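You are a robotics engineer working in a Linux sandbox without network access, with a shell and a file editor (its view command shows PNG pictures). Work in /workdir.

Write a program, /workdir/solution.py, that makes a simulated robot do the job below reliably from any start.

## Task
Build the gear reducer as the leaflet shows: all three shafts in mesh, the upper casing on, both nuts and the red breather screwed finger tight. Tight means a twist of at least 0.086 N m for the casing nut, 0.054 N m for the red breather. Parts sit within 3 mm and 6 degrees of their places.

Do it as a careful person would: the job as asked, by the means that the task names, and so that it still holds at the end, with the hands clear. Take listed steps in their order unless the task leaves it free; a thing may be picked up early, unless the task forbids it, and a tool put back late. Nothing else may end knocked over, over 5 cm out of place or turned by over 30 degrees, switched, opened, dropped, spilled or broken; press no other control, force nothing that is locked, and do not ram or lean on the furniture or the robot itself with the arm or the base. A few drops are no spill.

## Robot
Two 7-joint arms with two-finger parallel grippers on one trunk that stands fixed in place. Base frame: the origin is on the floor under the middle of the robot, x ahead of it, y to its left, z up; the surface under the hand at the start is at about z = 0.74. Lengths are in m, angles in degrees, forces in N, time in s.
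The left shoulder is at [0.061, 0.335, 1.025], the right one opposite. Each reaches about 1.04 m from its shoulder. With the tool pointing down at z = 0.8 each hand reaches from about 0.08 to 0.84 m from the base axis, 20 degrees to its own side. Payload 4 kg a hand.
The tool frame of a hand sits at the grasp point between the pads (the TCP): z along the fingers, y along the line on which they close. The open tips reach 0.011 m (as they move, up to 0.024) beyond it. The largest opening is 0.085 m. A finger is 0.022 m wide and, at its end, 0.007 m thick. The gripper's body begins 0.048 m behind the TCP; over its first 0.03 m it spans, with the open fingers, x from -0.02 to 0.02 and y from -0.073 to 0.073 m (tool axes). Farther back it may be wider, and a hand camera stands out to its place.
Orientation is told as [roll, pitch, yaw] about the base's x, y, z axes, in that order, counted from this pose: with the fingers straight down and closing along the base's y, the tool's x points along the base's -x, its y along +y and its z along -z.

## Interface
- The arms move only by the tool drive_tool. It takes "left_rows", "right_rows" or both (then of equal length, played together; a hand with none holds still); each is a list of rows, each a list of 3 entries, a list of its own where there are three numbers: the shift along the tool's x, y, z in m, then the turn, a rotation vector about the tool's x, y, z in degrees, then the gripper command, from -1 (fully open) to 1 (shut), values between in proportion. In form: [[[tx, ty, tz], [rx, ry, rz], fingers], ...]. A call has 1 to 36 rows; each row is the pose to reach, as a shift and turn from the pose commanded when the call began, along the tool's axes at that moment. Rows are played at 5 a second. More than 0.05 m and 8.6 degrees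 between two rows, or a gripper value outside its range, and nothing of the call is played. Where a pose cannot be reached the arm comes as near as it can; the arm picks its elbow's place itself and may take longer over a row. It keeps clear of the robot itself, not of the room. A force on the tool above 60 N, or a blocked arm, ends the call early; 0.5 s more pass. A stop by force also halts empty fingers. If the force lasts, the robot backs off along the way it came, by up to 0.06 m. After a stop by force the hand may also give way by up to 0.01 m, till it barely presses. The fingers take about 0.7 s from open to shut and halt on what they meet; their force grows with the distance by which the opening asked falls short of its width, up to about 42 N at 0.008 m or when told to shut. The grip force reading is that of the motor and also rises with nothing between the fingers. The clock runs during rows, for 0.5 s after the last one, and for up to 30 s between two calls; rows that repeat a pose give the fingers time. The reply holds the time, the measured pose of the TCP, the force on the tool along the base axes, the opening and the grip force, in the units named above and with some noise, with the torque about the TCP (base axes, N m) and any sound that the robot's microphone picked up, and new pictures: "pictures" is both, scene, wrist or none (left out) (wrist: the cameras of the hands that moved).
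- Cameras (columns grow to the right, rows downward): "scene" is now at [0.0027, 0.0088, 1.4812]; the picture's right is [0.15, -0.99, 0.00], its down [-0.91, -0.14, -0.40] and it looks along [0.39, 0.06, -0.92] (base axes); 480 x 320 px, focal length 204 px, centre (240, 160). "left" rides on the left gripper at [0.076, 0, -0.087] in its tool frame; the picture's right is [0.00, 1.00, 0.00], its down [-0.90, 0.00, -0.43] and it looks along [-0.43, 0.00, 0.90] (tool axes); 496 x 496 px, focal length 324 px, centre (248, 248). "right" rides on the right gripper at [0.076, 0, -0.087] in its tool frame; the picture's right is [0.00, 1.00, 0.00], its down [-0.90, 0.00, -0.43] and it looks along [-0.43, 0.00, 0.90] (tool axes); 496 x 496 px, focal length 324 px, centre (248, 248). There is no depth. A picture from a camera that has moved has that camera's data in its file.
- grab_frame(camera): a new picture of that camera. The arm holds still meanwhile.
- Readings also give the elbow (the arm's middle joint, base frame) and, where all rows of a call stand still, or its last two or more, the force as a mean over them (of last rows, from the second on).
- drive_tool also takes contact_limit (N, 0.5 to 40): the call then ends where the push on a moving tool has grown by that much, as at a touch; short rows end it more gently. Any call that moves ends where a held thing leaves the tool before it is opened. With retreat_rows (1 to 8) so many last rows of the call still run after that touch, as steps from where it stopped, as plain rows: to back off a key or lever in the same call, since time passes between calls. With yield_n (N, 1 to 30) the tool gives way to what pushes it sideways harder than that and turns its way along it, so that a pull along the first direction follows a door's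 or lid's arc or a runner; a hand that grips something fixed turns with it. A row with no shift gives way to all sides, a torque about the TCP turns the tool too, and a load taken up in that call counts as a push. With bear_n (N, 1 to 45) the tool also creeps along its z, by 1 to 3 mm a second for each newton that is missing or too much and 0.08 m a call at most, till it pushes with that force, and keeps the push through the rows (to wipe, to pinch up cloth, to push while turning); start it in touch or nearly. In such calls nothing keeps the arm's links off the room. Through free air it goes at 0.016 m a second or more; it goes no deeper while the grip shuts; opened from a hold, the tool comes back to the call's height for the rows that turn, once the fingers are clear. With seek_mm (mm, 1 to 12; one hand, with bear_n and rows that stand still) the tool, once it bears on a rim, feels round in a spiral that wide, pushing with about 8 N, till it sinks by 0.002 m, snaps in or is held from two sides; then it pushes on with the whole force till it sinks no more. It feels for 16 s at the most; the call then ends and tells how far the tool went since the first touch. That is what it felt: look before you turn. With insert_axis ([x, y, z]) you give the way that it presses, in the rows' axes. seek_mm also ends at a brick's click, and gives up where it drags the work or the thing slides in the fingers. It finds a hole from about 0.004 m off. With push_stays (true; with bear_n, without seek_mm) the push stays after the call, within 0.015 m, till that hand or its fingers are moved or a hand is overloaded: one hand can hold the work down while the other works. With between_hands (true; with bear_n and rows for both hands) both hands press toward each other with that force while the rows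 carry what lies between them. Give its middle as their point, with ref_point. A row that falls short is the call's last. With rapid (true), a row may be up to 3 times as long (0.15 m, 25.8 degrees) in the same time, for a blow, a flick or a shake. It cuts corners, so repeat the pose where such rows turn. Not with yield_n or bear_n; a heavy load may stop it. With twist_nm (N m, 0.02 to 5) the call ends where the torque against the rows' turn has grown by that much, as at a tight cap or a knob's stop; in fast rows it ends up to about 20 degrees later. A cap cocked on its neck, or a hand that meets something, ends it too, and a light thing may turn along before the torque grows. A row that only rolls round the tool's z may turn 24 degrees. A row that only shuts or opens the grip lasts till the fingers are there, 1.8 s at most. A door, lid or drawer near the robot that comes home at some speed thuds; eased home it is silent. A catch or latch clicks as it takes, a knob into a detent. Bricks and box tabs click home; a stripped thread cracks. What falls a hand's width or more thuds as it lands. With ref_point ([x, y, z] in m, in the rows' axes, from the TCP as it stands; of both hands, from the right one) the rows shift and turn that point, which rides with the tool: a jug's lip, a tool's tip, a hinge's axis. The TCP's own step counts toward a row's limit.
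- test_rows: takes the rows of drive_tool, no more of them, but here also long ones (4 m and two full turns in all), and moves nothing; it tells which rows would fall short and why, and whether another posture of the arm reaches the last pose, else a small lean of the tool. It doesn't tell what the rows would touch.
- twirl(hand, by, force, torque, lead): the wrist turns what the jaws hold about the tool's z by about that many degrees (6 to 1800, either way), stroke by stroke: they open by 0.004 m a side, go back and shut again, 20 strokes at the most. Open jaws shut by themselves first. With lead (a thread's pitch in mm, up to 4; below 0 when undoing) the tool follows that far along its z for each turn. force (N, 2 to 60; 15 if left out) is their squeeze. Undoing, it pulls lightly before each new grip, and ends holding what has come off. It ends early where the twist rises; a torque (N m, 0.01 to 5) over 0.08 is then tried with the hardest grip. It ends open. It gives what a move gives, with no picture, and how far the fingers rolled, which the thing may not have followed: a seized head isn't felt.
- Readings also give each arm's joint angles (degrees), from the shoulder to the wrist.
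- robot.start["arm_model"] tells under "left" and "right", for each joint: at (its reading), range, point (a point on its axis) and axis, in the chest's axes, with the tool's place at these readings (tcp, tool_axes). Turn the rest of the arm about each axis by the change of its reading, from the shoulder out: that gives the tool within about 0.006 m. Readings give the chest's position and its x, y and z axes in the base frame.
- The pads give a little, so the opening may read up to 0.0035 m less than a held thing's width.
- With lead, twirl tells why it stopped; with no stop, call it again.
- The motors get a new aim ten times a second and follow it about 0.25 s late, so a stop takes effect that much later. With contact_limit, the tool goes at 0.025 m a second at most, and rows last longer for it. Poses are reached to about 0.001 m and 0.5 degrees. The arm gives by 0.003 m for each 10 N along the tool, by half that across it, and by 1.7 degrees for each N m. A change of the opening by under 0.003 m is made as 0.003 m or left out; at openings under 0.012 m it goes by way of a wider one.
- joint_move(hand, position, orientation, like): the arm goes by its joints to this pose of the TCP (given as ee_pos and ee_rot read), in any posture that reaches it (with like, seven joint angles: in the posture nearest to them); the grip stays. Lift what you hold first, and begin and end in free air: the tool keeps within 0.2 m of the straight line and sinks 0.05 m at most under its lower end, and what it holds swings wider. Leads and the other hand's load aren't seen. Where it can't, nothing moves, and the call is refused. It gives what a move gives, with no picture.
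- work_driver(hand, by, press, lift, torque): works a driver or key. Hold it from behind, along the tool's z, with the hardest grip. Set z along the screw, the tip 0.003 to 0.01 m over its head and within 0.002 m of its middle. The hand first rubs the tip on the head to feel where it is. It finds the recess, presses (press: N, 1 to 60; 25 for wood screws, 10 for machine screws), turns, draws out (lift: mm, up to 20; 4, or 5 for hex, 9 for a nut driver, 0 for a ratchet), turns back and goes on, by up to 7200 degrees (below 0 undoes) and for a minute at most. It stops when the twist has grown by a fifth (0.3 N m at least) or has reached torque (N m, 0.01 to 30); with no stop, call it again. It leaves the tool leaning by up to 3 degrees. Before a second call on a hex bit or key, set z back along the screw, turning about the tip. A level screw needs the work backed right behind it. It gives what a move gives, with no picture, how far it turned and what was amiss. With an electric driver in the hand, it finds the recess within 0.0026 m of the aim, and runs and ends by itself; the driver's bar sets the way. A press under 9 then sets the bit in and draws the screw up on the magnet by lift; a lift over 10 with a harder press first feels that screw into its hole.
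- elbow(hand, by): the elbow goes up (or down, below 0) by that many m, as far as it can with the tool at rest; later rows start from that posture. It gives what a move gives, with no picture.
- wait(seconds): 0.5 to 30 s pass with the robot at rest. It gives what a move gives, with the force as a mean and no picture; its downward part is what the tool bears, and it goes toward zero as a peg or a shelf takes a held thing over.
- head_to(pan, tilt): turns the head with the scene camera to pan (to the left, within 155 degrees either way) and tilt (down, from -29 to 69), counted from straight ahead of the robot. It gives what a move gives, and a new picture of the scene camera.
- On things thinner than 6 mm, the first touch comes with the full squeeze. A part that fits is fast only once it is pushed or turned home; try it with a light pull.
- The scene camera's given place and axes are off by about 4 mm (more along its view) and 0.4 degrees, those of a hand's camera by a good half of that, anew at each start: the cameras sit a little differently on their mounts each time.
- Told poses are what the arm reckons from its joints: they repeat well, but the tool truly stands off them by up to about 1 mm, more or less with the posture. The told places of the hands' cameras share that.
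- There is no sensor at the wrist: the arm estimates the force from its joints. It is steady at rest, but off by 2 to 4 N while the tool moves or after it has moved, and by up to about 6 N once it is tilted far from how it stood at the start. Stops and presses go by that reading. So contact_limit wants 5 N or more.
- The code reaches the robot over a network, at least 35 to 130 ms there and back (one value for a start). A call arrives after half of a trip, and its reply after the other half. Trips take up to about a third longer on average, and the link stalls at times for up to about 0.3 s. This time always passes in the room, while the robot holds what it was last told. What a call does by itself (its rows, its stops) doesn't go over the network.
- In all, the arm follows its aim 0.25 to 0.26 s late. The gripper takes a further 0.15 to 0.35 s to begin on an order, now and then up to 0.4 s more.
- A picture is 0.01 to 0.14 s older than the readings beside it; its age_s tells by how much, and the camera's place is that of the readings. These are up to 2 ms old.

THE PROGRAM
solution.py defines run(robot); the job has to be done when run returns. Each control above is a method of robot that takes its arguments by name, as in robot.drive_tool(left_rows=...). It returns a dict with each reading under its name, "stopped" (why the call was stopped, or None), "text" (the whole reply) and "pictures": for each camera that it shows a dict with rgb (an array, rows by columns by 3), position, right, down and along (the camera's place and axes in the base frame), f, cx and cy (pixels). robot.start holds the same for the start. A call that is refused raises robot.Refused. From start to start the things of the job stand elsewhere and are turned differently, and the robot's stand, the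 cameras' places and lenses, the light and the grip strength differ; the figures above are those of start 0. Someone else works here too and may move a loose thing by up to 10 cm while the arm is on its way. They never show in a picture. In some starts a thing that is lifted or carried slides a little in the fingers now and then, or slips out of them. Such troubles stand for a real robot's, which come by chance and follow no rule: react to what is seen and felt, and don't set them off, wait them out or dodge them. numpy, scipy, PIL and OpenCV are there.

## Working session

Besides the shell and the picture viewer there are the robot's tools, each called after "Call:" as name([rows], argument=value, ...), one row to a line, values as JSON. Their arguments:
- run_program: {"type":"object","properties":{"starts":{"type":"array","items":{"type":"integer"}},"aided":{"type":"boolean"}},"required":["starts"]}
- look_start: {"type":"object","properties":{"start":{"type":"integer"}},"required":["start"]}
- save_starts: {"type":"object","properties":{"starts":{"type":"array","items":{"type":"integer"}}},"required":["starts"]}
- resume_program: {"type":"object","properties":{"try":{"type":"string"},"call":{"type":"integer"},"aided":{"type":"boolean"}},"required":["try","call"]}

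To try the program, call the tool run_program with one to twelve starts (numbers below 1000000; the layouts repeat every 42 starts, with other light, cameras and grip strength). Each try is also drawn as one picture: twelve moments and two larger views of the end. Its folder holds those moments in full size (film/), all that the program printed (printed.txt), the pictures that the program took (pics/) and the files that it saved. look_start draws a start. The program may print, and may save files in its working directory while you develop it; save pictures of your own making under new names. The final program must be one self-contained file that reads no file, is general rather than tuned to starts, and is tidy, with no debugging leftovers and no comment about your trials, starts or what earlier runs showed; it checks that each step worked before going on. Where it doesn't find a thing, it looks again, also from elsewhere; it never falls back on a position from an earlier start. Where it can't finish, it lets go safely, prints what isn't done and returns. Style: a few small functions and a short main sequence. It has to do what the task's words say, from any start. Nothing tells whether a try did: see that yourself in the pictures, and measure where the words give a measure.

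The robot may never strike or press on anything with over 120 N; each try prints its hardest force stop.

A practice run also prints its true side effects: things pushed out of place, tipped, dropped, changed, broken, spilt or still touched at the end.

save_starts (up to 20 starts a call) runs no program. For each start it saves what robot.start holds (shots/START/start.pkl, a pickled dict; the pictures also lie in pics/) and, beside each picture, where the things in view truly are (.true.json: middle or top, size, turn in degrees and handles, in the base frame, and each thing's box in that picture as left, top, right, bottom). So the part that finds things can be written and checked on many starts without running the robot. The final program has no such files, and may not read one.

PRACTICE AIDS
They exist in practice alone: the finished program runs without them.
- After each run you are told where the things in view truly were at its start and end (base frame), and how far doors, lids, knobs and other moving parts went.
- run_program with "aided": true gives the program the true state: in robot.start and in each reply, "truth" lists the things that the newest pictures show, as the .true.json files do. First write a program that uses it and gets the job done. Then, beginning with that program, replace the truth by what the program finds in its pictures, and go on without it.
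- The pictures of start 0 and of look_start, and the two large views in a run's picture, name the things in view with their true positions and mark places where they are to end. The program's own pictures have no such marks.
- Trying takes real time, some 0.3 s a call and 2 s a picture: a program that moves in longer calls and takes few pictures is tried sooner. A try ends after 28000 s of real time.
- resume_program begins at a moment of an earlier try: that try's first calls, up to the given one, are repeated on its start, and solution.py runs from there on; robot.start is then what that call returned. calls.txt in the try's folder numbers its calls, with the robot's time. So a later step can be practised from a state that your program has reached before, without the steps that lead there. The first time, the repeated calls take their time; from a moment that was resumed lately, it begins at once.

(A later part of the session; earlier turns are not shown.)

```bash
cd /workdir && cat src/d_sight.py src/e_find.py
```

```text
# ---------------------------------------------------------------- fitting shapes to pictures

FREE, LEVEL = (20, 20, 20, 30, 30, 30), (20, 20, 20, 0.05, 0.05, 30)


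def ramp(x, nought, one):
    return np.clip((x - nought) / (one - nought), 0, 1)


def camera_pose(picture):
    u, _, vt = np.linalg.svd(np.column_stack([picture["right"], picture["down"], picture["along"]]))
    return pose(picture["position"], u @ vt)


class View:
    """A picture with the pose of its camera, and the things (shape, pose) known to be in the way."""

    def __init__(self, picture, told, mount=np.eye(4), blockers=()):
        self.told, self.mount, self.blockers = told, mount, list(blockers)
        self.rgb, self.f = picture["rgb"], picture["f"]
        self.centre = np.array([picture["cx"], picture["cy"]]) - 0.5
        self.size = np.array(self.rgb.shape[1::-1])

    @property
    def T(self):
        return self.told @ self.mount

    @property
    def eye(self):
        return self.T[:3, 3]

    def pixels(self, points):
        q = place(inv(self.T), points)
        return q[..., :2] / np.maximum(q[..., 2:], MM) * self.f + self.centre

    def on_plane(self, pixels, z):
        rays = np.insert((np.asarray(pixels) - self.centre) / self.f, 2, 1, axis=-1) @ self.T[:3, :3].T
        return self.eye + rays * (z - self.eye[2]) / np.minimum(rays[..., 2:], -0.01)

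    def shows(self, points, others=()):
        """Which points lie in the picture with nothing in front of them."""
        uv = self.pixels(points)
        free = np.all((uv > 3) & (uv < self.size - 4), axis=1)
        for shape, T in [*self.blockers, *others]:
            if free.any() and shape.near_line(place(inv(T), self.eye), place(inv(T), points[free])):
                free[free] = ~shape.hides(place(inv(T), self.eye), place(inv(T), points[free]), 0.2 * MM)
        return free

    def covered(self, bodies, colours=None, grown=3):
        """The mask of the pixels that these (shape, pose) cover, or their solids of some colours."""
        mask = np.zeros(self.rgb.shape[:2], np.uint8)
        for shape, T in bodies:
            for colour, corners in zip(shape.colours, shape.corners):
                points = place(T, corners)
                points = points[(points - self.eye) @ self.T[:3, 2] > 0.01]
                if len(points) > 2 and (colours is None or colour in colours):
                    cv2.fillConvexPoly(mask, cv2.convexHull(self.pixels(points).round().astype(np.int32)), 1)
        return cv2.dilate(mask, np.ones((2 * grown + 1,) * 2, np.uint8)) > 0

    def within(self, zone):
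        """The mask of the pixels that look at a zone of the bench, given by two corners."""
        spots = self.on_plane(np.dstack(np.meshgrid(*map(np.arange, self.size))), BENCH)[..., :2]
        return np.all((spots > zone[0]) & (spots < zone[1]), axis=2)

    def colours(self):
        """For each colour, how much each pixel has it (0 to 1), judged against the bench."""
        logs = np.log(cv2.GaussianBlur(self.rgb.astype(np.float32), (0, 0), 1.0) + 8)
        bench = self.within([(0.25, -0.58), (0.69, 0.58)]) & ~self.covered(self.blockers)
        r, g, b = cv2.split(logs - np.median(logs[bench] if bench.any() else logs.reshape(-1, 3), axis=0))
        green, warm, light = g - (r + b) / 2, ramp(r - b, 0.3, 0.5), (r + g + b) / 3
        grey = ramp(green, -0.02, -0.055) * (1 - warm)
        glint = ramp(abs(light - cv2.medianBlur(light, 5)) + abs(light - cv2.blur(light, (9, 9))), 0.1, 0.25)
        bright = np.maximum(ramp(light, -0.4, -0.1) * ramp(r - b, -0.02, 0.05), ramp(light, 0.15, 0.3))
        shares = {"green": ramp(green, 0.05, 0.12) * ramp(r - b, 0.3, 0.1), "gold": warm * ramp(green, 0.06, 0.13),
                  "wood": warm * ramp(abs(green), 0.16, 0.08), "red": warm * ramp(green, -0.15, -0.3),
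                  "white": grey * bright, "steel": np.maximum(grey, glint * (1 - warm) * ramp(green, 0.08, 0.03))}
        return {colour: share.astype(np.float16) for colour, share in shares.items()}

    def slopes(self):
        """How brightness and hue change along the columns and the rows, in 32nds; raised where it is dark."""
        r, g, b = cv2.split(cv2.GaussianBlur(self.rgb.astype(np.float32), (0, 0), 0.7))
        channels = np.dstack([(r + g + b) / 3, 2 * g - r - b, r - b])
        gain = np.clip(200 / (cv2.GaussianBlur(channels[..., 0], (0, 0), 6) + 30), 1, 3)
        return [(cv2.Scharr(channels, -1, i, 1 - i) * gain[..., None]).astype(np.int16) for i in (1, 0)]

    def edges_of(self, shape, T, others=()):
        index = shape.edges(place(inv(T), self.eye))
        return index[self.shows(place(T, shape.points[index]), others)]

    def match(self, points, tangents, sigma):
        """For each edge point: the nearest edge's offset, its weight, and how the point's shift changes it."""
        uv = self.pixels(points)
        along = self.pixels(points + tangents * 0.1 * MM) - uv
        n = along[:, ::-1] * (1, -1) / np.maximum(norm(along, axis=1, keepdims=True), 1e-9)
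        steps = np.arange(-np.ceil(2.5 * sigma) - 1, np.ceil(2.5 * sigma) + 2)
        grid = (uv[:, None] + steps[:, None] * n[:, None]).astype(np.float32)
        gx, gy = [cv2.remap(g, grid, None, cv2.INTER_LINEAR) / 32 for g in self.slopes]
        across = norm(gx * n[:, 0, None, None] + gy * n[:, 1, None, None], axis=2)
        parallel = (across ** 2 / (np.sum(gx ** 2 + gy ** 2, 2) + 1e-6))[:, 1:-1]
        low, mid, high = across[:, :-2], across[:, 1:-1], across[:, 2:]
        offset = steps[1:-1] + np.clip(0.5 * (low - high) / np.minimum(low - 2 * mid + high, -1e-6), -0.5, 0.5)
        weight = (mid >= low) * (mid > high) * mid ** 2 / (mid ** 2 + 36) * parallel ** 3
        weight = weight * np.exp(-0.5 * (offset / sigma) ** 2)
        best = np.arange(len(uv)), weight.argmax(1)
        q = place(inv(self.T), points)
        rate = np.column_stack([n, -np.sum(n * q[:, :2], 1) / q[:, 2]]) * self.f / q[:, 2:] @ self.T[:3, :3].T
        return offset[best], weight[best], rate

    def edge_support(self, shape, T, others):
        """How well the picture has the shape's edges, in the direction in which it has them least (0 to 1)."""
        index = self.edges_of(shape, T, others)
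        if len(index) <= 10:
            return 0
        _, weight, rate = self.match(place(T, shape.points[index]), shape.tangents[index] @ T[:3, :3].T, 1.2)
        shares = (rate @ self.T[:3, :3] @ ring(1, 0, sides=8).T) ** 4
        return np.min(weight @ shares / shares.sum(0))

    def colour_support(self, shape, T):
        """How well the picture has each of the shape's colours where only that one would show (0 to 1)."""
        masks = {colour: self.covered([(shape, T)], {colour}, 0) for colour in set(shape.colours)}
        masks = {colour: mask & (sum(masks.values()) == 1) for colour, mask in masks.items()}
        return np.mean([self.colours[colour][mask].mean() for colour, mask in masks.items() if mask.sum() > 30] or 0)


def stiffness(slack, axes=np.eye(3)):
    """The pull that keeps a pose within this slack (three mm, three degrees) along these axes."""
    both = np.kron(np.eye(2), axes)
    return both @ np.diag((np.array(slack) * np.repeat((MM, DEG), 3)) ** -2.0) @ both.T


def refine(shape, T, views, slack=FREE, sigmas=(4, 3, 2, 1.5, 1, 1), others=(), axes=np.eye(3)):
    """The pose near T at which the shape's edges lie on those of the pictures, and how well in each (0 to 1)."""
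    start, seen_at, pull = T, None, stiffness(slack, axes)
    for sigma in sigmas:
        if seen_at is None or np.any(np.array(gap(T, seen_at)) > (1.5 * MM, 2 * DEG)):
            seen_at, indices = T, [view.edges_of(shape, T, others) for view in views]
        H, b = pull.copy(), -pull @ difference(T, start)
        scores = np.zeros(len(views))
        for k, (view, index) in enumerate(zip(views, indices)):
            if len(index) > 10:
                points = place(T, shape.points[index])
                offset, weight, rate = view.match(points, shape.tangents[index] @ T[:3, :3].T, sigma)
                J = np.hstack([rate, np.cross(points - T[:3, 3], rate)])
                H += (J.T * weight) @ J / sigma ** 2
                b += (J.T * weight) @ offset / sigma ** 2
                scores[k] = weight.mean()
        T = nudged(T, np.linalg.solve(H, b))
    return T, scores


def fit_mounts(groups, T):
    """From each camera's views of the lower casing: the score, the casing's pose, and each camera's true seat."""
    seats, T = np.zeros((len(groups), 6)), levelled(pose((*T[:2, 3], BENCH + SPLIT * MM), T[:3, :3]))
    for sigma in (6, 6, 5, 4, 4, 3, 3, 2, 2, 1.5, 1, 1, 1):
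        H = block_diag(stiffness((100, 100, 0.001, 0.001, 0.001, 30)), *[stiffness((5, 5, 5, 1, 1, 1))] * len(seats))
        b, weights = np.zeros(len(H)), []
        for k, view in [(k, view) for k, views in enumerate(groups) for view in views]:
            view.mount = nudged(np.eye(4), seats[k])
            index = view.edges_of(LOWER, T)
            if len(index) < 30:
                continue
            points, R = place(T, LOWER.points[index]), view.T[:3, :3]
            offset, weight, rate = view.match(points, LOWER.tangents[index] @ T[:3, :3].T, sigma)
            J = np.zeros((len(index), len(H)))
            J[:, :6] = np.hstack([rate, np.cross(points - T[:3, 3], rate)])
            J[:, 6 * k + 6:6 * k + 12] = -np.hstack([rate @ R, np.cross(points - view.eye, rate) @ R])
            H += (J.T * weight) @ J / sigma ** 2
            b += (J.T * weight) @ offset / sigma ** 2
            weights.extend(weight)
        step = np.linalg.solve(H, b).reshape(-1, 6)
        T, seats = nudged(T, step[0]), seats + step[1:]
    return np.mean(weights or 0), T, [nudged(np.eye(4), seat) for seat in seats]

# ---------------------------------------------------------------- finding things

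SEEN, LIKE = 0.3, 0.2
REACH = np.array([(0.12, -0.7), (0.92, 0.7)])


@dataclass(eq=False)
class Part:
    """A thing on the bench. period: the turn after which it looks the same. rests: the ways in which it may lie."""
    name: str
    shape: Shape
    period: float = 0.0
    rests: tuple = ((0, 0),)
    T: np.ndarray = None
    handled: bool = False
    fitted: bool = False


def ranked(results):
    return sorted(results, key=lambda result: -result[0])


def over_bench(shape, T):
    return place(T, shape.points)[:, 2].min() - BENCH


def clearance(body, obstacles, floor=BENCH):
    """How far a (shape, pose) keeps from the obstacles and from the floor, up to 25 mm."""
    shape, T = body
    points = place(T, shape.points)
    least = points[:, 2].min() - floor
    for other, U in obstacles:
        least = min(least, other.distances(place(inv(U), points), 0.025).min(),
                    shape.distances(place(inv(T) @ U, other.points), 0.025).min())
    return least


def lying(shape, tilt, lift=0, roll=0):
    """The pose of a shape that lies so many mm over the bench, turned about its y and x by so many degrees."""
    R = rot(Y * tilt * DEG) @ rot(X * roll * DEG)
    return pose(Z * (BENCH + lift * MM - (shape.points @ R[2]).min()), R)


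def two_planes(shown, could):
    return (np.dstack([shown * could, could]) * 255).astype(np.uint8)


def evidence(view, colour, known, zone):
    """A picture of two planes: where the colour shows, and where it could."""
    shown = view.colours[colour]
    alike = view.covered(known, {colour, "white", "steel"})
    could = ~view.covered(view.blockers, grown=6) & (~view.covered(known) | ((shown > 0.5) & ~alike))
    return two_planes(shown, could & view.within(zone))


def level_grid(zone, cell):
    return np.dstack(np.meshgrid(*[np.arange(low, high, cell) for low, high in zone.T]))


def from_above(views, pictures, grid, z, doubt=0.05):
    """For each point of a level grid, the mean of the pictures that could show it."""
    corners = np.array([(0, 0), (100, 0), (0, 100), (100, 100)], np.float32)
    total = 0
    for view, picture in zip(views, pictures):
        pixels = view.centre + corners - 50
        cells = (view.on_plane(pixels, z)[:, :2] - grid[0, 0]) / (grid[1, 1] - grid[0, 0])
        warp = cv2.getPerspectiveTransform(pixels.astype(np.float32), cells.astype(np.float32))
        total += cv2.warpPerspective(picture, warp, grid.shape[1::-1]) / np.float32(255)
    return total[..., 0] / (total[..., 1] + doubt)


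def bare_bench(views):
    """A level grid, and the mask of its points that are bare bench."""
    grid = level_grid(REACH, 0.01)
    pictures = [two_planes(1 - np.max(list(view.colours.values()), axis=0), ~view.covered(view.blockers, grown=6))
                for view in views]
    labels = cv2.connectedComponents((from_above(views, pictures, grid, BENCH) > 0.74).astype(np.uint8), connectivity=4)[1]
    return grid, labels == np.bincount(labels[labels > 0], minlength=1).argmax()


def stencils(shape, T, heights, cell):
    """For each colour and height a filter: plus within the shape, minus in a band round its outline."""
    steps = np.arange(-int(shape.radius / cell) - 4, int(shape.radius / cell) + 5) * cell
    points = np.stack(np.meshgrid(heights, steps, steps, indexing="ij")[::-1], axis=-1)
    depths = np.array([shape.depths(place(inv(T), row)) for row in points.reshape(-1, len(steps), 3)])
    inside = depths.min(2).reshape(points.shape[:3]) < cell / 4
    colours = np.array(shape.colours)[depths.argmin(2)].reshape(inside.shape)
    away = cv2.distanceTransform((~binary_fill_holes(inside.any(0))).astype(np.uint8), cv2.DIST_L2, 3)
    band = (away > 1) & (away < 4)
    shares = {colour: (inside & (colours == colour)) / inside.sum() for colour in set(shape.colours)}
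    return {(colour, z): (plus - band / band.sum() * plus.sum()).astype(np.float32)
            for colour, layers in shares.items() for z, plus in zip(heights, layers) if plus.any()}


def guesses(part, views, known):
    """(promise, pose) for the ways of resting on the bench in which the part's shape best fills its colours."""
    shape, found = part.shape, []
    cell = np.clip(shape.radius / 16, 1.5 * MM, 8 * MM)
    grid, bare = bare_bench(views)
    zone = np.percentile(grid[bare], (1, 99), axis=0)
    grid = level_grid(zone, cell)
    pictures = {colour: [evidence(view, colour, known, zone) for view in views] for colour in set(shape.colours)}
    for rest in [lying(shape, *rest) for rest in part.rests]:
        zs = place(rest, shape.points)[:, 2]
        heights = zs.min() + min(np.ptp(zs), 0.08) * np.array([0.1, 0.3, 0.5, 0.7, 0.9])
        layers = {(colour, z): from_above(views, pictures[colour], grid, z) ** 3
                  for colour in pictures for z in heights}
        turns = np.arange(0, 360, 10 if shape.radius > 0.1 else 15) if abs(rest[2, 2]) < 0.99 or not part.period else [0]
        for T in [turned(rest, Z * turn * DEG) for turn in turns]:
            fill = sum(cv2.filter2D(layers[key], -1, stencil, borderType=cv2.BORDER_CONSTANT)
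                       for key, stencil in stencils(shape, T, heights, cell).items())
            peaks = (fill > 0.12) & (fill == cv2.dilate(fill, np.ones((9, 9))))
            found += [(value, shifted(T, (*spot, 0))) for value, spot in zip(fill[peaks], grid[peaks])]
    places = []
    for fill, T in ranked(found)[:1000]:
        here = next((here for here in places if gap(T, here[0][1])[0] < shape.radius), None)
        if here is None:
            places.append([(fill, T)])
        elif len(here) < 6 and all(gap(T, U)[1] > 25 * DEG for _, U in here):
            here.append((fill, T))
    return [(fill ** 1.5, T) for here in places[:5] for fill, T in here if fill > 0.5 * places[0][0][0]]


def strange_edges(view, known):
    """For eight level directions, a picture of two planes: edges that run that way, and where none is expected."""
    expected = np.zeros(view.rgb.shape[:2], np.uint8)
    for shape, T in known:
        others = [thing for thing in known if thing[1] is not T]
        columns, rows = view.pixels(place(T, shape.points[view.edges_of(shape, T, others)])).round().astype(int).T
        expected[rows, columns] = 1
    could = ~view.covered(view.blockers, grown=6)
    strange = cv2.dilate(expected, np.ones((5, 5))) == 0
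    gx, gy = [g / np.float32(32) for g in view.slopes]
    for turn in np.arange(8) * np.pi / 8:
        along = unit((rot(Z * turn) @ X @ view.T[:3, :2]).astype(np.float32))
        across = np.sum((gx * along[1] - gy * along[0]) ** 2, 2)
        clear = across / (across + 36) * (across / (np.sum(gx ** 2 + gy ** 2, 2) + 1e-6)) ** 3
        yield two_planes(cv2.dilate(clear * (0.3 + 0.7 * strange), np.ones((5, 5))), could)


def tumbled_guesses(part, views, known, middle):
    """The poses, any way up, at which the part's edges best meet strange edges in the space round the casing."""
    shape = part.shape
    cell, reach = np.clip(shape.radius / 22, 2 * MM, 5 * MM), np.array([0.06, 0.134]) + 1.6 * shape.radius
    grid, heights = level_grid(middle[:2] + np.outer(BOTH, reach), cell), np.arange(BENCH, BENCH + 0.14, cell)
    views = sorted(views, key=lambda view: norm(view.eye - middle))[:8]
    pictures = zip(*[strange_edges(view, known) for view in views])
    space = np.array([[from_above(views, planes, grid, z, 1) for z in heights] for planes in pictures])
    for k, z in enumerate(heights):
        points = np.insert(grid, 2, z, axis=2).reshape(-1, 3)
        for other, T in known:
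            space[:, k, other.distances(place(inv(T), points), cell).reshape(grid.shape[:2]) < -cell / 2] = -0.5
    corner, found = np.r_[grid[0, 0], BENCH], []
    rolls = [0] if part.period else (0, 20, -20, 45, -45, 90, -90, 180)
    for tilt, roll in itertools.product(range(0, 181, 12) if part.period else (0, 12, -12, 24, -24), rolls):
        R = rot(Y * tilt * DEG) @ rot(X * roll * DEG)
        index = shape.edges(R.T @ Z)
        index = index[abs(shape.tangents[index] @ R[2]) < 0.7]
        index = index[::len(index) // 60 + 1]
        for R in [rot(Z * turn * DEG) @ R for turn in range(0, 360, 10 if shape.radius > 0.02 else 20)]:
            points, tangents = shape.points[index] @ R.T, shape.tangents[index] @ R.T
            low = np.r_[points.min(0)[:2], (shape.points @ R[2]).min()]
            cells = ((points - low) / cell).round().astype(int)
            ways = (np.arctan2(tangents[:, 1], tangents[:, 0]) / (np.pi / 8)).round().astype(int) % 8
            nx, ny, nz = space.shape[:0:-1] - cells.max(0)
            if nz > 0:
                total = np.zeros((nz, ny, nx), np.float32)
                for way, (i, j, k) in zip(ways, cells):
                    total += space[way, k:k + nz, j:j + ny, i:i + nx]
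                best = np.unravel_index(total.argmax(), total.shape)
                found.append((total[best] / len(index), pose(corner + np.multiply(best[::-1], cell) - low, R)))
    chosen = []
    for _, T in ranked(found):
        if len(chosen) < 20 and not any(gap(T, U)[0] < 3 * cell and gap(T, U)[1] < 25 * DEG for U in chosen):
            chosen.append(T)
    return [(1, T) for T in chosen]


def lock_on(part, T, views, slack=FREE, **options):
    """refine, tried from several turns of the part about its axis."""
    spins = np.arange(0, part.period, 5 * DEG if part.period < 1 else 20 * DEG) if part.period else [0]
    tries = [refine(part.shape, T @ pose(R=rot(Z * spin)), views, slack, **options) for spin in spins]
    return max(tries, key=lambda result: result[1].mean())


def clearest(views, shape, T, known):
    """The three views, at most, that show the shape best."""
    points = place(T, shape.points[::max(1, len(shape.points) // 60)])
    shares = np.array([view.shows(points, known).mean() for view in views])
    order = np.argsort([norm(view.eye - T[:3, 3]) for view in views] / np.maximum(shares, 0.01) ** 2)
    return [views[k] for k in order[:3] if shares[k] > max(0.6 * shares.max(), 0.25)]


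def likeness(shape, T, views, known):
    """How well the shape at this pose accounts for the edges and the colours that the views show (0 to 1)."""
    near = clearest(views, shape, T, known)
    solid = [(other, U) for other, U in known if not {shape, other} & {UPPER, REST, BLOCK}]
    if not near or clearance((shape, T), solid) < -3 * MM - 0.05 * shape.radius:
        return 0
    total = sum(view.edge_support(shape, T, known) * view.colour_support(shape, T) ** 0.5 for view in near)
    return total / max(len(near), 1.6)


def best_of(part, guessed, views, known, slack=FREE):
    """Of these (promise, pose), fitted to the views, the pose that is the most like the part, after that likeness."""
    tries, results = [], [(0, 0, None)]
    for promise, T in guessed:
        near = clearest(views, part.shape, T, known)
        if near:
            T = refine(part.shape, T, near, slack, (8, 6, 4, 3, 2), known)[0]
            tries.append((promise * likeness(part.shape, T, views, known), promise, T, near))
    for _, promise, T, near in ranked(tries)[:4]:
        T = lock_on(part, T, near, slack, others=known)[0]
        score = likeness(part.shape, T, views, known)
        results.append((promise * score * (score > LIKE), score, T))
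    return ranked(results)[0][1:]


def find(part, views, known, casing=None):
    """The pose of a part that lies somewhere on the bench, or anyhow round the casing if that is given; or None."""
    slack = LEVEL if len(part.rests) == 1 else (20, 20, 6, 30, 30, 30)
    results = [best_of(part, guesses(part, views, known), views, known, slack)]
    if casing is not None:
        results.append(best_of(part, tumbled_guesses(part, views, known, casing[:3, 3]), views, known))
    note('likeness', part.name, [round(float(r[0]), 2) for r in results])
    return ranked(results)[0][1]


def bare_spots(views):
    """Points of the bench with nothing near them."""
    grid, bare = bare_bench(views)
    roomy = cv2.blur(bare.astype(np.float32), (11, 11), borderType=cv2.BORDER_CONSTANT) > 0.9
    return np.insert(grid[::3, ::3][roomy[::3, ::3]], 2, BENCH, axis=1)


def find_leaflet(view):
    """The pose of the leaflet's stand whose outline holds the most white, or None."""
    worth = view.colours["white"] - 0.3

    def value(x, y, yaw):
        T = pose((x, y, BENCH), rot(Z * yaw * DEG))
        return worth[view.covered([(LEAFLET, T)], grown=0)].sum(), T

    best, steps = (0.85, 0, 90), np.array([0.04, 0.08, 8])
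    for reach in (6, 2, 2, 2):
        best = max((best + steps * k for k in itertools.product(range(-reach, reach + 1), repeat=3)),
                   key=lambda spot: value(*spot)[0])
        steps /= 2.5
    total, T = value(*best)
    return T if total > 300 else None
```

```bash
cd /workdir && cat src/f_arm.py src/g_plan.py
```

```text
# ---------------------------------------------------------------- the arms

OPEN = 0.085
POSTURE = np.radians([0, 45, 0, 85, 0, 80, 0])


class Failed(Exception):
    """A step did not work."""


def lean_and_yaw(R):
    lean = swing(-Z, R[:, 2])
    upright = rot(-lean) @ R @ DOWN
    return lean, np.arctan2(upright[1, 0], upright[0, 0])


def downward(yaw):
    return rot(Z * yaw) @ DOWN


def backed(T, by):
    """A tool pose drawn back along the fingers."""
    return shifted(T, -T[:3, 2] * by)


class Arm:
    """One arm: its last readings, its kinematics and its moves."""

    def __init__(self, robot, side):
        self.robot, self.side, self.sign = robot, side, 1 if side == "left" else -1
        self.read(robot.start)
        model, chest = robot.start["arm_model"][side], np.array(robot.start["chest position"])
        self.zero, self.limits = np.radians(model["at"]), np.radians(model["range"])
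        self.axes, self.pivots = np.array([unit(a) for a in model["axis"]]), model["point"] + chest
        self.rest = pose(model["tcp"] + chest, self.T[:3, :3])
        self.lens = inv(self.T) @ camera_pose(robot.start["pictures"][side])
        self.mount, self.opening, self.load = np.eye(4), OPEN, None

    def read(self, reply):
        angles = Rotation.from_euler("xyz", reply[self.side + "_ee_rot"], degrees=True)
        self.T = self.aim = pose(reply[self.side + "_ee_pos"], angles.as_matrix() @ DOWN)
        self.joints, self.width = np.radians(reply[self.side + "_joint angles"]), reply[self.side + "_width"]
        self.force, self.reply = np.array(reply[self.side + "_wrist_force"]), reply

    def forward(self, joints):
        """The tool's places, axes and Jacobians for rows of joint angles."""
        R, t = np.tile(np.eye(3), (len(joints), 1, 1)), np.zeros((len(joints), 3))
        axes, pivots = [], []
        for axis, pivot, angles in zip(self.axes, self.pivots, (joints - self.zero).T):
            axes.append(R @ axis)
            pivots.append(R @ pivot + t)
            R = R @ rot(np.outer(angles, axis))
            t = pivots[-1] - R @ pivot
        p, axes = R @ self.rest[:3, 3] + t, np.array(axes)
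        J = np.concatenate([np.cross(axes, p - np.array(pivots)), 0.3 * axes], axis=2)
        return p, R @ self.rest[:3, :3], J.transpose(1, 2, 0)

    def solve(self, poses):
        """Joint angles for tool poses, and the angle left to the nearest limit (below 0: out of reach)."""
        poses = np.array(poses)
        joints = np.tile(POSTURE, (len(poses), 1))
        for k in range(40):
            p, R, J = self.forward(joints)
            error = np.hstack([poses[:, :3, 3] - p, 0.3 * rotvec(poses[:, :3, :3] @ R.transpose(0, 2, 1))])
            ease = np.array([1, 1, 1, 1, 1, 1, 0.01]) * 0.02 * 0.8 ** k + 1e-5
            b = np.einsum("nij,ni->nj", J, error) + ease * (POSTURE - joints)
            step = np.linalg.solve(J.transpose(0, 2, 1) @ J + np.diag(ease + 3e-4), b[..., None])[..., 0]
            joints += step / np.maximum(1, abs(step).max(1, keepdims=True) / 0.4)
            joints[:, 3], joints[:, 6] = np.maximum(joints[:, 3], 0.1), wrap(joints[:, 6])
        spare = np.minimum(joints - self.limits[:, 0], self.limits[:, 1] - joints)
        spare[:, 3] = np.minimum(spare[:, 3], joints[:, 3] - 15 * DEG)
        return joints, np.minimum(spare.min(1), abs(joints[:, 5]) - 12 * DEG) - (norm(error, axis=1) > 2 * MM)

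    def path(self, A, B, step=0.035, turn=8 * DEG):
        """Poses from A to B that keep off the shoulder and turn the way round that the last joint allows."""
        (lean, yaw), (lean_b, yaw_b) = lean_and_yaw(A[:3, :3]), lean_and_yaw(B[:3, :3])
        spin, line = wrap(yaw_b - yaw), np.linspace(A[:3, 3], B[:3, 3], 50)
        if abs(spin) > 10 * DEG or gap(A, B)[0] > 0.1:
            first, last = self.solve([A, B])[0][:, 6]
            wanted = self.sign * ((self.joints[6] if norm((A - self.T)[:2]) < 0.05 else first) - last)
            spin, out = wanted + wrap(spin - wanted), line[:, :2] - self.pivots[0, :2]
            away = norm(out, axis=1)
            line[:, :2] += out * np.maximum(min(0.36, away[0], away[-1]) / away - 1, 0)[:, None]
        run = np.r_[0, np.cumsum(norm(np.diff(line, axis=0), axis=1))]
        count = int(max(run[-1] / step, (abs(spin) + norm(lean_b - lean)) / turn)) + 1
        return [pose([np.interp(k * run[-1], run, values) for values in line.T],
                     rot(lean + (lean_b - lean) * k) @ downward(yaw + spin * k))
                for k in np.arange(1, count + 1) / count]

    def route(self, targets, **speed):
        poses = [self.aim]
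        for target in targets:
            poses += self.path(poses[-1], target, **speed)
        return poses

    def rows(self, poses):
        """The rows for these poses, with turns that run on beyond half a turn."""
        fingers, turn, rows = float(np.clip(1 - 2 * self.opening / OPEN, -1, 1)), np.zeros(3), []
        for T in inv(self.aim) @ poses:
            short = rotvec(T[:3, :3]) / DEG
            turn = min((short + unit(short) * more for more in (0, -360, 360)), key=lambda one: norm(one - turn))
            rows.append([T[:3, 3].tolist(), turn.tolist(), fingers])
        return {self.side + "_rows": rows}

    def reaches(self, targets):
        """Asks the robot whether the arm would get through the targets."""
        poses = self.route(targets, step=0.12, turn=40 * DEG)
        try:
            return "every row is in reach" in self.robot.test_rows(**self.rows(poses[::-len(poses) // 36][::-1]))["text"]
        except self.robot.Refused:
            return False

    def drive(self, poses, **options):
        """Plays the poses; says whether the last was reached."""
        while poses:
            count = len(list(itertools.takewhile(lambda T: gap(self.aim, T)[1] < 160 * DEG, poses[:36])))
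            self.read(self.robot.drive_tool(**self.rows(poses[:count]), **options))
            last, poses = poses[count - 1], poses[count:]
            if self.reply["stopped"] or np.any(np.array(gap(self.T, last)) > (5 * MM, 3 * DEG)):
                return False
            if "bear_n" not in options:
                self.aim = nudged(last, 0.25 * difference(self.T, last))
        return True

    def go(self, *targets, **speed):
        """Moves through the targets; where the arm falls short it raises its elbow and goes on."""
        poses = self.route(targets, **speed)
        for _ in range(3):
            if self.drive(poses[1:] + poses[-1:]):
                return
            if self.reply["stopped"]:
                break
            nearest = np.argmin([np.dot(gap(self.T, T), (1, 0.2)) for T in poses])
            self.raise_elbow()
            poses = [self.aim, *self.path(self.aim, poses[nearest], **speed), *poses[nearest + 1:]]
        raise Failed(f"the {self.side} arm: " + (self.reply["stopped"] or "it fell short").split(";")[0])

    def raise_elbow(self):
        """Brings the arm back to the posture that solve() reckons with, if it has strayed from it."""
        if abs(self.joints[2]) > 30 * DEG:
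            self.read(self.robot.elbow(hand=self.side, by=0.2))

    def feel(self, target, limit=10, step=3 * MM):
        """Moves gently to the target, or to a touch that is felt twice; gives the distance that is left."""
        left = gap(self.T, target)[0]
        for _ in range(4):
            arrived = self.drive(self.path(self.aim, target, step, 3 * DEG), contact_limit=limit)
            before, left = left, gap(self.T, target)[0]
            if arrived or left < 2.5 * MM or before - left < MM:
                break
        return left

    def fingers(self, opening):
        self.opening = opening
        self.drive([self.aim] * 3)

    def picture(self):
        self.drive([self.aim], pictures="wrist")
        hand = hand_shape(round(self.width / MM)), self.T
        return View(self.reply["pictures"][self.side], self.T @ self.lens, self.mount, [hand])

    def facing(self, point, R, distance):
        """The tool pose with these axes from which the camera has the point in the middle of its picture."""
        return pose(point - R @ (self.lens[:3, 3] + self.lens[:3, 2] * distance), R)

# ---------------------------------------------------------------- grips and ways

HOVER = 0.045
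PLAY = 0.011
MARGIN = 0.012
ACROSS = 0.27
LEANS = (0, 15, -15, 30, -30, 45, -45)


@dataclass
class Grip:
    """The tool's pose, the part's width there, and how much less sure this grip is than others."""
    T: np.ndarray
    width: float
    doubt: float = 0.0


@dataclass
class Load:
    """A part in a hand: its pose in the tool's axes, and the grip by which it was taken up."""
    part: Part
    held: np.ndarray
    grip: Grip


def pinches(point, across, width, depth, leans, doubt=0.0):
    """Grips that close along `across` with the tips `depth` beyond the point, leaning about that line."""
    axes = [rot(across * lean * DEG) @ frame(s * across, -Z) for lean in leans for s in BOTH]
    return [Grip(pose(point + R[:, 2] * (depth - tip_reach(width)), R), width, doubt) for R in axes]


def side_grips(T, z, *pinch):
    """Grips across a round or six-sided thing at that height along its axis; by its flats where it stands upright."""
    flats = [T[:3, :3] @ rot(Z * turn * DEG) @ X for turn in (0, 60, 120)]
    lines = flats if abs(T[2, 2]) > 0.95 else [np.cross(Z, T[:3, 2])]
    return [grip for line in lines for grip in pinches(place(T, Z * z), unit(line * (1, 1, 0)), *pinch)]


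def spun(goal, held, spins):
    """Tool poses that bring a held part to the goal, turned about its own axis by these angles (degrees)."""
    return [goal @ pose(R=rot(Z * spin * DEG)) @ inv(held) for spin in spins]


def most_upright(goal, held):
    """As spun, for the one turn that leaves the tool the most upright."""
    down, fingers = goal[:3, :3].T @ -Z, held[:3, :3].T @ Z
    return spun(goal, held, [(np.arctan2(down[1], down[0]) - np.arctan2(fingers[1], fingers[0])) / DEG])


def lean_of(T):
    return np.arccos(np.clip(-T[2, 2], -1, 1))


def hand_at(T, width):
    return hand_shape(round(width / MM), True), T


def raised(T, height):
    return shifted(T, Z * max(height - T[2, 3], 0))


def plans(job, part, T, grips, goals):
    """Each (arm, grip, tool pose at the goal) that takes a part from T to goals(pose in the hand), easiest first."""
    obstacles, takes = job.obstacles(part), {}
    pairs = [(grip, target) for grip in grips if lean_of(grip.T) < 62 * DEG
             for target in goals(inv(grip.T) @ T) if lean_of(target) < 62 * DEG]

    def effort(arm, grip, target, room):
        repeats = sum(np.dot(gap(grip.T, U), (1, 0.05)) < 0.02 for U in job.tried)
        return (lean_of(grip.T) + lean_of(target) + 2 * max(20 * DEG - room, 0) - 0.05 * room + grip.doubt
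                + 0.2 * gap(grip.T, target)[0] - 0.3 * arm.sign * T[1, 3] + 0.4 * repeats)

    def free(U, width, things):
        return all(clearance(hand_at(backed(U, by), width + PLAY), things, BENCH - MM) > 1.5 * MM
                   for by in (0, HOVER / 2, HOVER))

    poses = [V for grip, target in pairs for U in (grip.T, target) for V in (U, raised(backed(U, HOVER), 0.9))]
    options = [(arm, *pair, room) for arm in job.arms if pairs
               for pair, room in zip(pairs, arm.solve(poses)[1].reshape(-1, 4).min(1))
               if room > 2 * DEG and min(arm.sign * T[1, 3], arm.sign * pair[1][1, 3]) > -ACROSS]
    for arm, grip, target, _ in sorted(options, key=lambda option: effort(*option)):
        if id(grip) not in takes:
            takes[id(grip)] = free(grip.T, grip.width, obstacles + [(part.shape, T)])
        if takes[id(grip)] and free(target, grip.width, obstacles):
            yield arm, grip, target


def best_plan(job, part, grips, goals):
    """The easiest plan for the part where it lies that the robot says it can follow, or None."""
    for arm, grip, target in itertools.islice(plans(job, part, part.T, grips, goals), 20):
        take_turn(job, arm)
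        onward = grip.T, raised(grip.T, 0.85), raised(target, 0.85), target
        if arm.reaches(way_over(job, arm, backed(grip.T, HOVER)) + onward):
            return arm, grip, target
    return None


def free_heights(job, arm, poses, floor):
    """For each tool pose the least height at which the hand and its load keep clear of things and of the floor."""
    obstacles = job.obstacles(arm.load and arm.load.part)
    bodies = [hand_at(np.eye(4), max(arm.opening, arm.width))]
    bodies += [(arm.load.part.shape, arm.load.held)] if arm.load else []

    def least(T):
        lowest = min(place(T @ U, shape.points)[:, 2].min() for shape, U in bodies)
        for rise in np.arange(floor + MARGIN + MM - lowest, 1.1 - T[2, 3], 0.01):
            if all(clearance((shape, shifted(T, Z * rise) @ U), obstacles) > MARGIN for shape, U in bodies):
                return T[2, 3] + rise
        return np.inf

    return np.array([least(T) for T in poses])


def way_over(job, arm, target):
    """The poses that take the empty hand up, over and down to the target."""
    floor = BENCH + 0.065 * (norm((target - arm.T)[:2, 3]) > 0.04)
    height = free_heights(job, arm, [arm.T, *arm.path(arm.T, target, 0.02, 12 * DEG)], floor).max()
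    if height == np.inf:
        raise Failed(f"the {arm.side} hand has no free way")
    return raised(arm.T, height), raised(target, height), target


def carry(job, arm, target):
    """Takes the load to the target low over the bench, round tall things rather than over them."""
    beside = [shifted(target, rot(Z * turn * DEG) @ X * 0.12) for turn in range(0, 360, 45)]
    lines, ways = [arm.path(arm.T, target, 0.02)], []
    if norm((target - arm.T)[:2, 3]) > 0.04:
        lines += [arm.path(arm.T, via, 0.02) + arm.path(via, target, 0.02) for via in beside]
    for line in [[arm.T, *line] for line in lines]:
        heights = maximum_filter1d(free_heights(job, arm, line, BENCH), 3)
        if heights.max() < np.inf:
            way = [pose((*T[:2, 3], z), T[:3, :3]) for T, z in zip(line, heights)]
            cost = sum(0.02 + over_bench(arm.load.part.shape, T @ arm.load.held) for T in way)
            ways.append((-cost - 100 * np.sum(arm.solve(way)[1] < 0), [*way[:-1], raised(target, heights[-1]), target]))
    if not ways:
        raise Failed(f"there is no free way for the {arm.load.part.name}")
    ways = [way for _, way in ranked(ways)]
    arm.go(*next(filter(arm.reaches, ways), ways[0]), step=0.021, turn=8.1 * DEG)


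def park(job, arm):
    """Takes the hand out of the way, to its own side."""
    home = pose((0.35, 0.62 * arm.sign, 0.98), downward(arm.sign * 90 * DEG))
    if gap(arm.T, home)[0] > 0.02:
        try:
            arm.go(*way_over(job, arm, home))
        except Failed:
            if arm.T[2, 3] < 0.93:
                raise
    usual = arm.solve([home])[0][0]
    if gap(arm.T, home)[0] > 0.02 or abs(arm.joints - usual).max() > 60 * DEG:
        arm.read(job.robot.joint_move(hand=arm.side, position=home[:3, 3].tolist(),
                                      orientation=[0, 0, 90 * arm.sign], like=(usual / DEG).tolist()))


def take_turn(job, arm):
    """Parks the other arm, and this one too if its shoulder has twisted far from the usual posture."""
    for other in job.arms:
        if other is not arm or abs(arm.joints[2]) > 80 * DEG:
            park(job, other)


def look(job, arm, point, distance, yaw, pitch):
    """A view of a point with the hand at this yaw and pitch (degrees) or as near as it gets, in a list; or none."""
    across = np.cross(unit((point - arm.pivots[0]) * (1, 1, 0)), Z)
    changes = itertools.product((0, 8, -8, 16, -16, 24, 32, 40), (0, 45, -45, 90, -90, 135, -135), (0, 0.02, 0.08))
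    stands = [arm.facing(point, rot(across * lean * DEG) @ downward((yaw + turn) * DEG) @ rot(Y * pitch * DEG),
                         distance + more)
              for lean, turn, more in sorted(changes, key=lambda change: np.abs(change) @ (1, 0.33, 250))]
    stands = (stand for stand, room in zip(stands, arm.solve(stands)[1])
              if room > 10 * DEG and clearance(hand_at(stand, OPEN), job.obstacles(), BENCH + 0.06) > 0.02)
    for stand in itertools.islice(stands, 12):
        take_turn(job, arm)
        arm.opening = OPEN
        way = way_over(job, arm, stand)
        if arm.reaches(way):
            arm.go(*way)
            return [arm.picture()]
    return []
```

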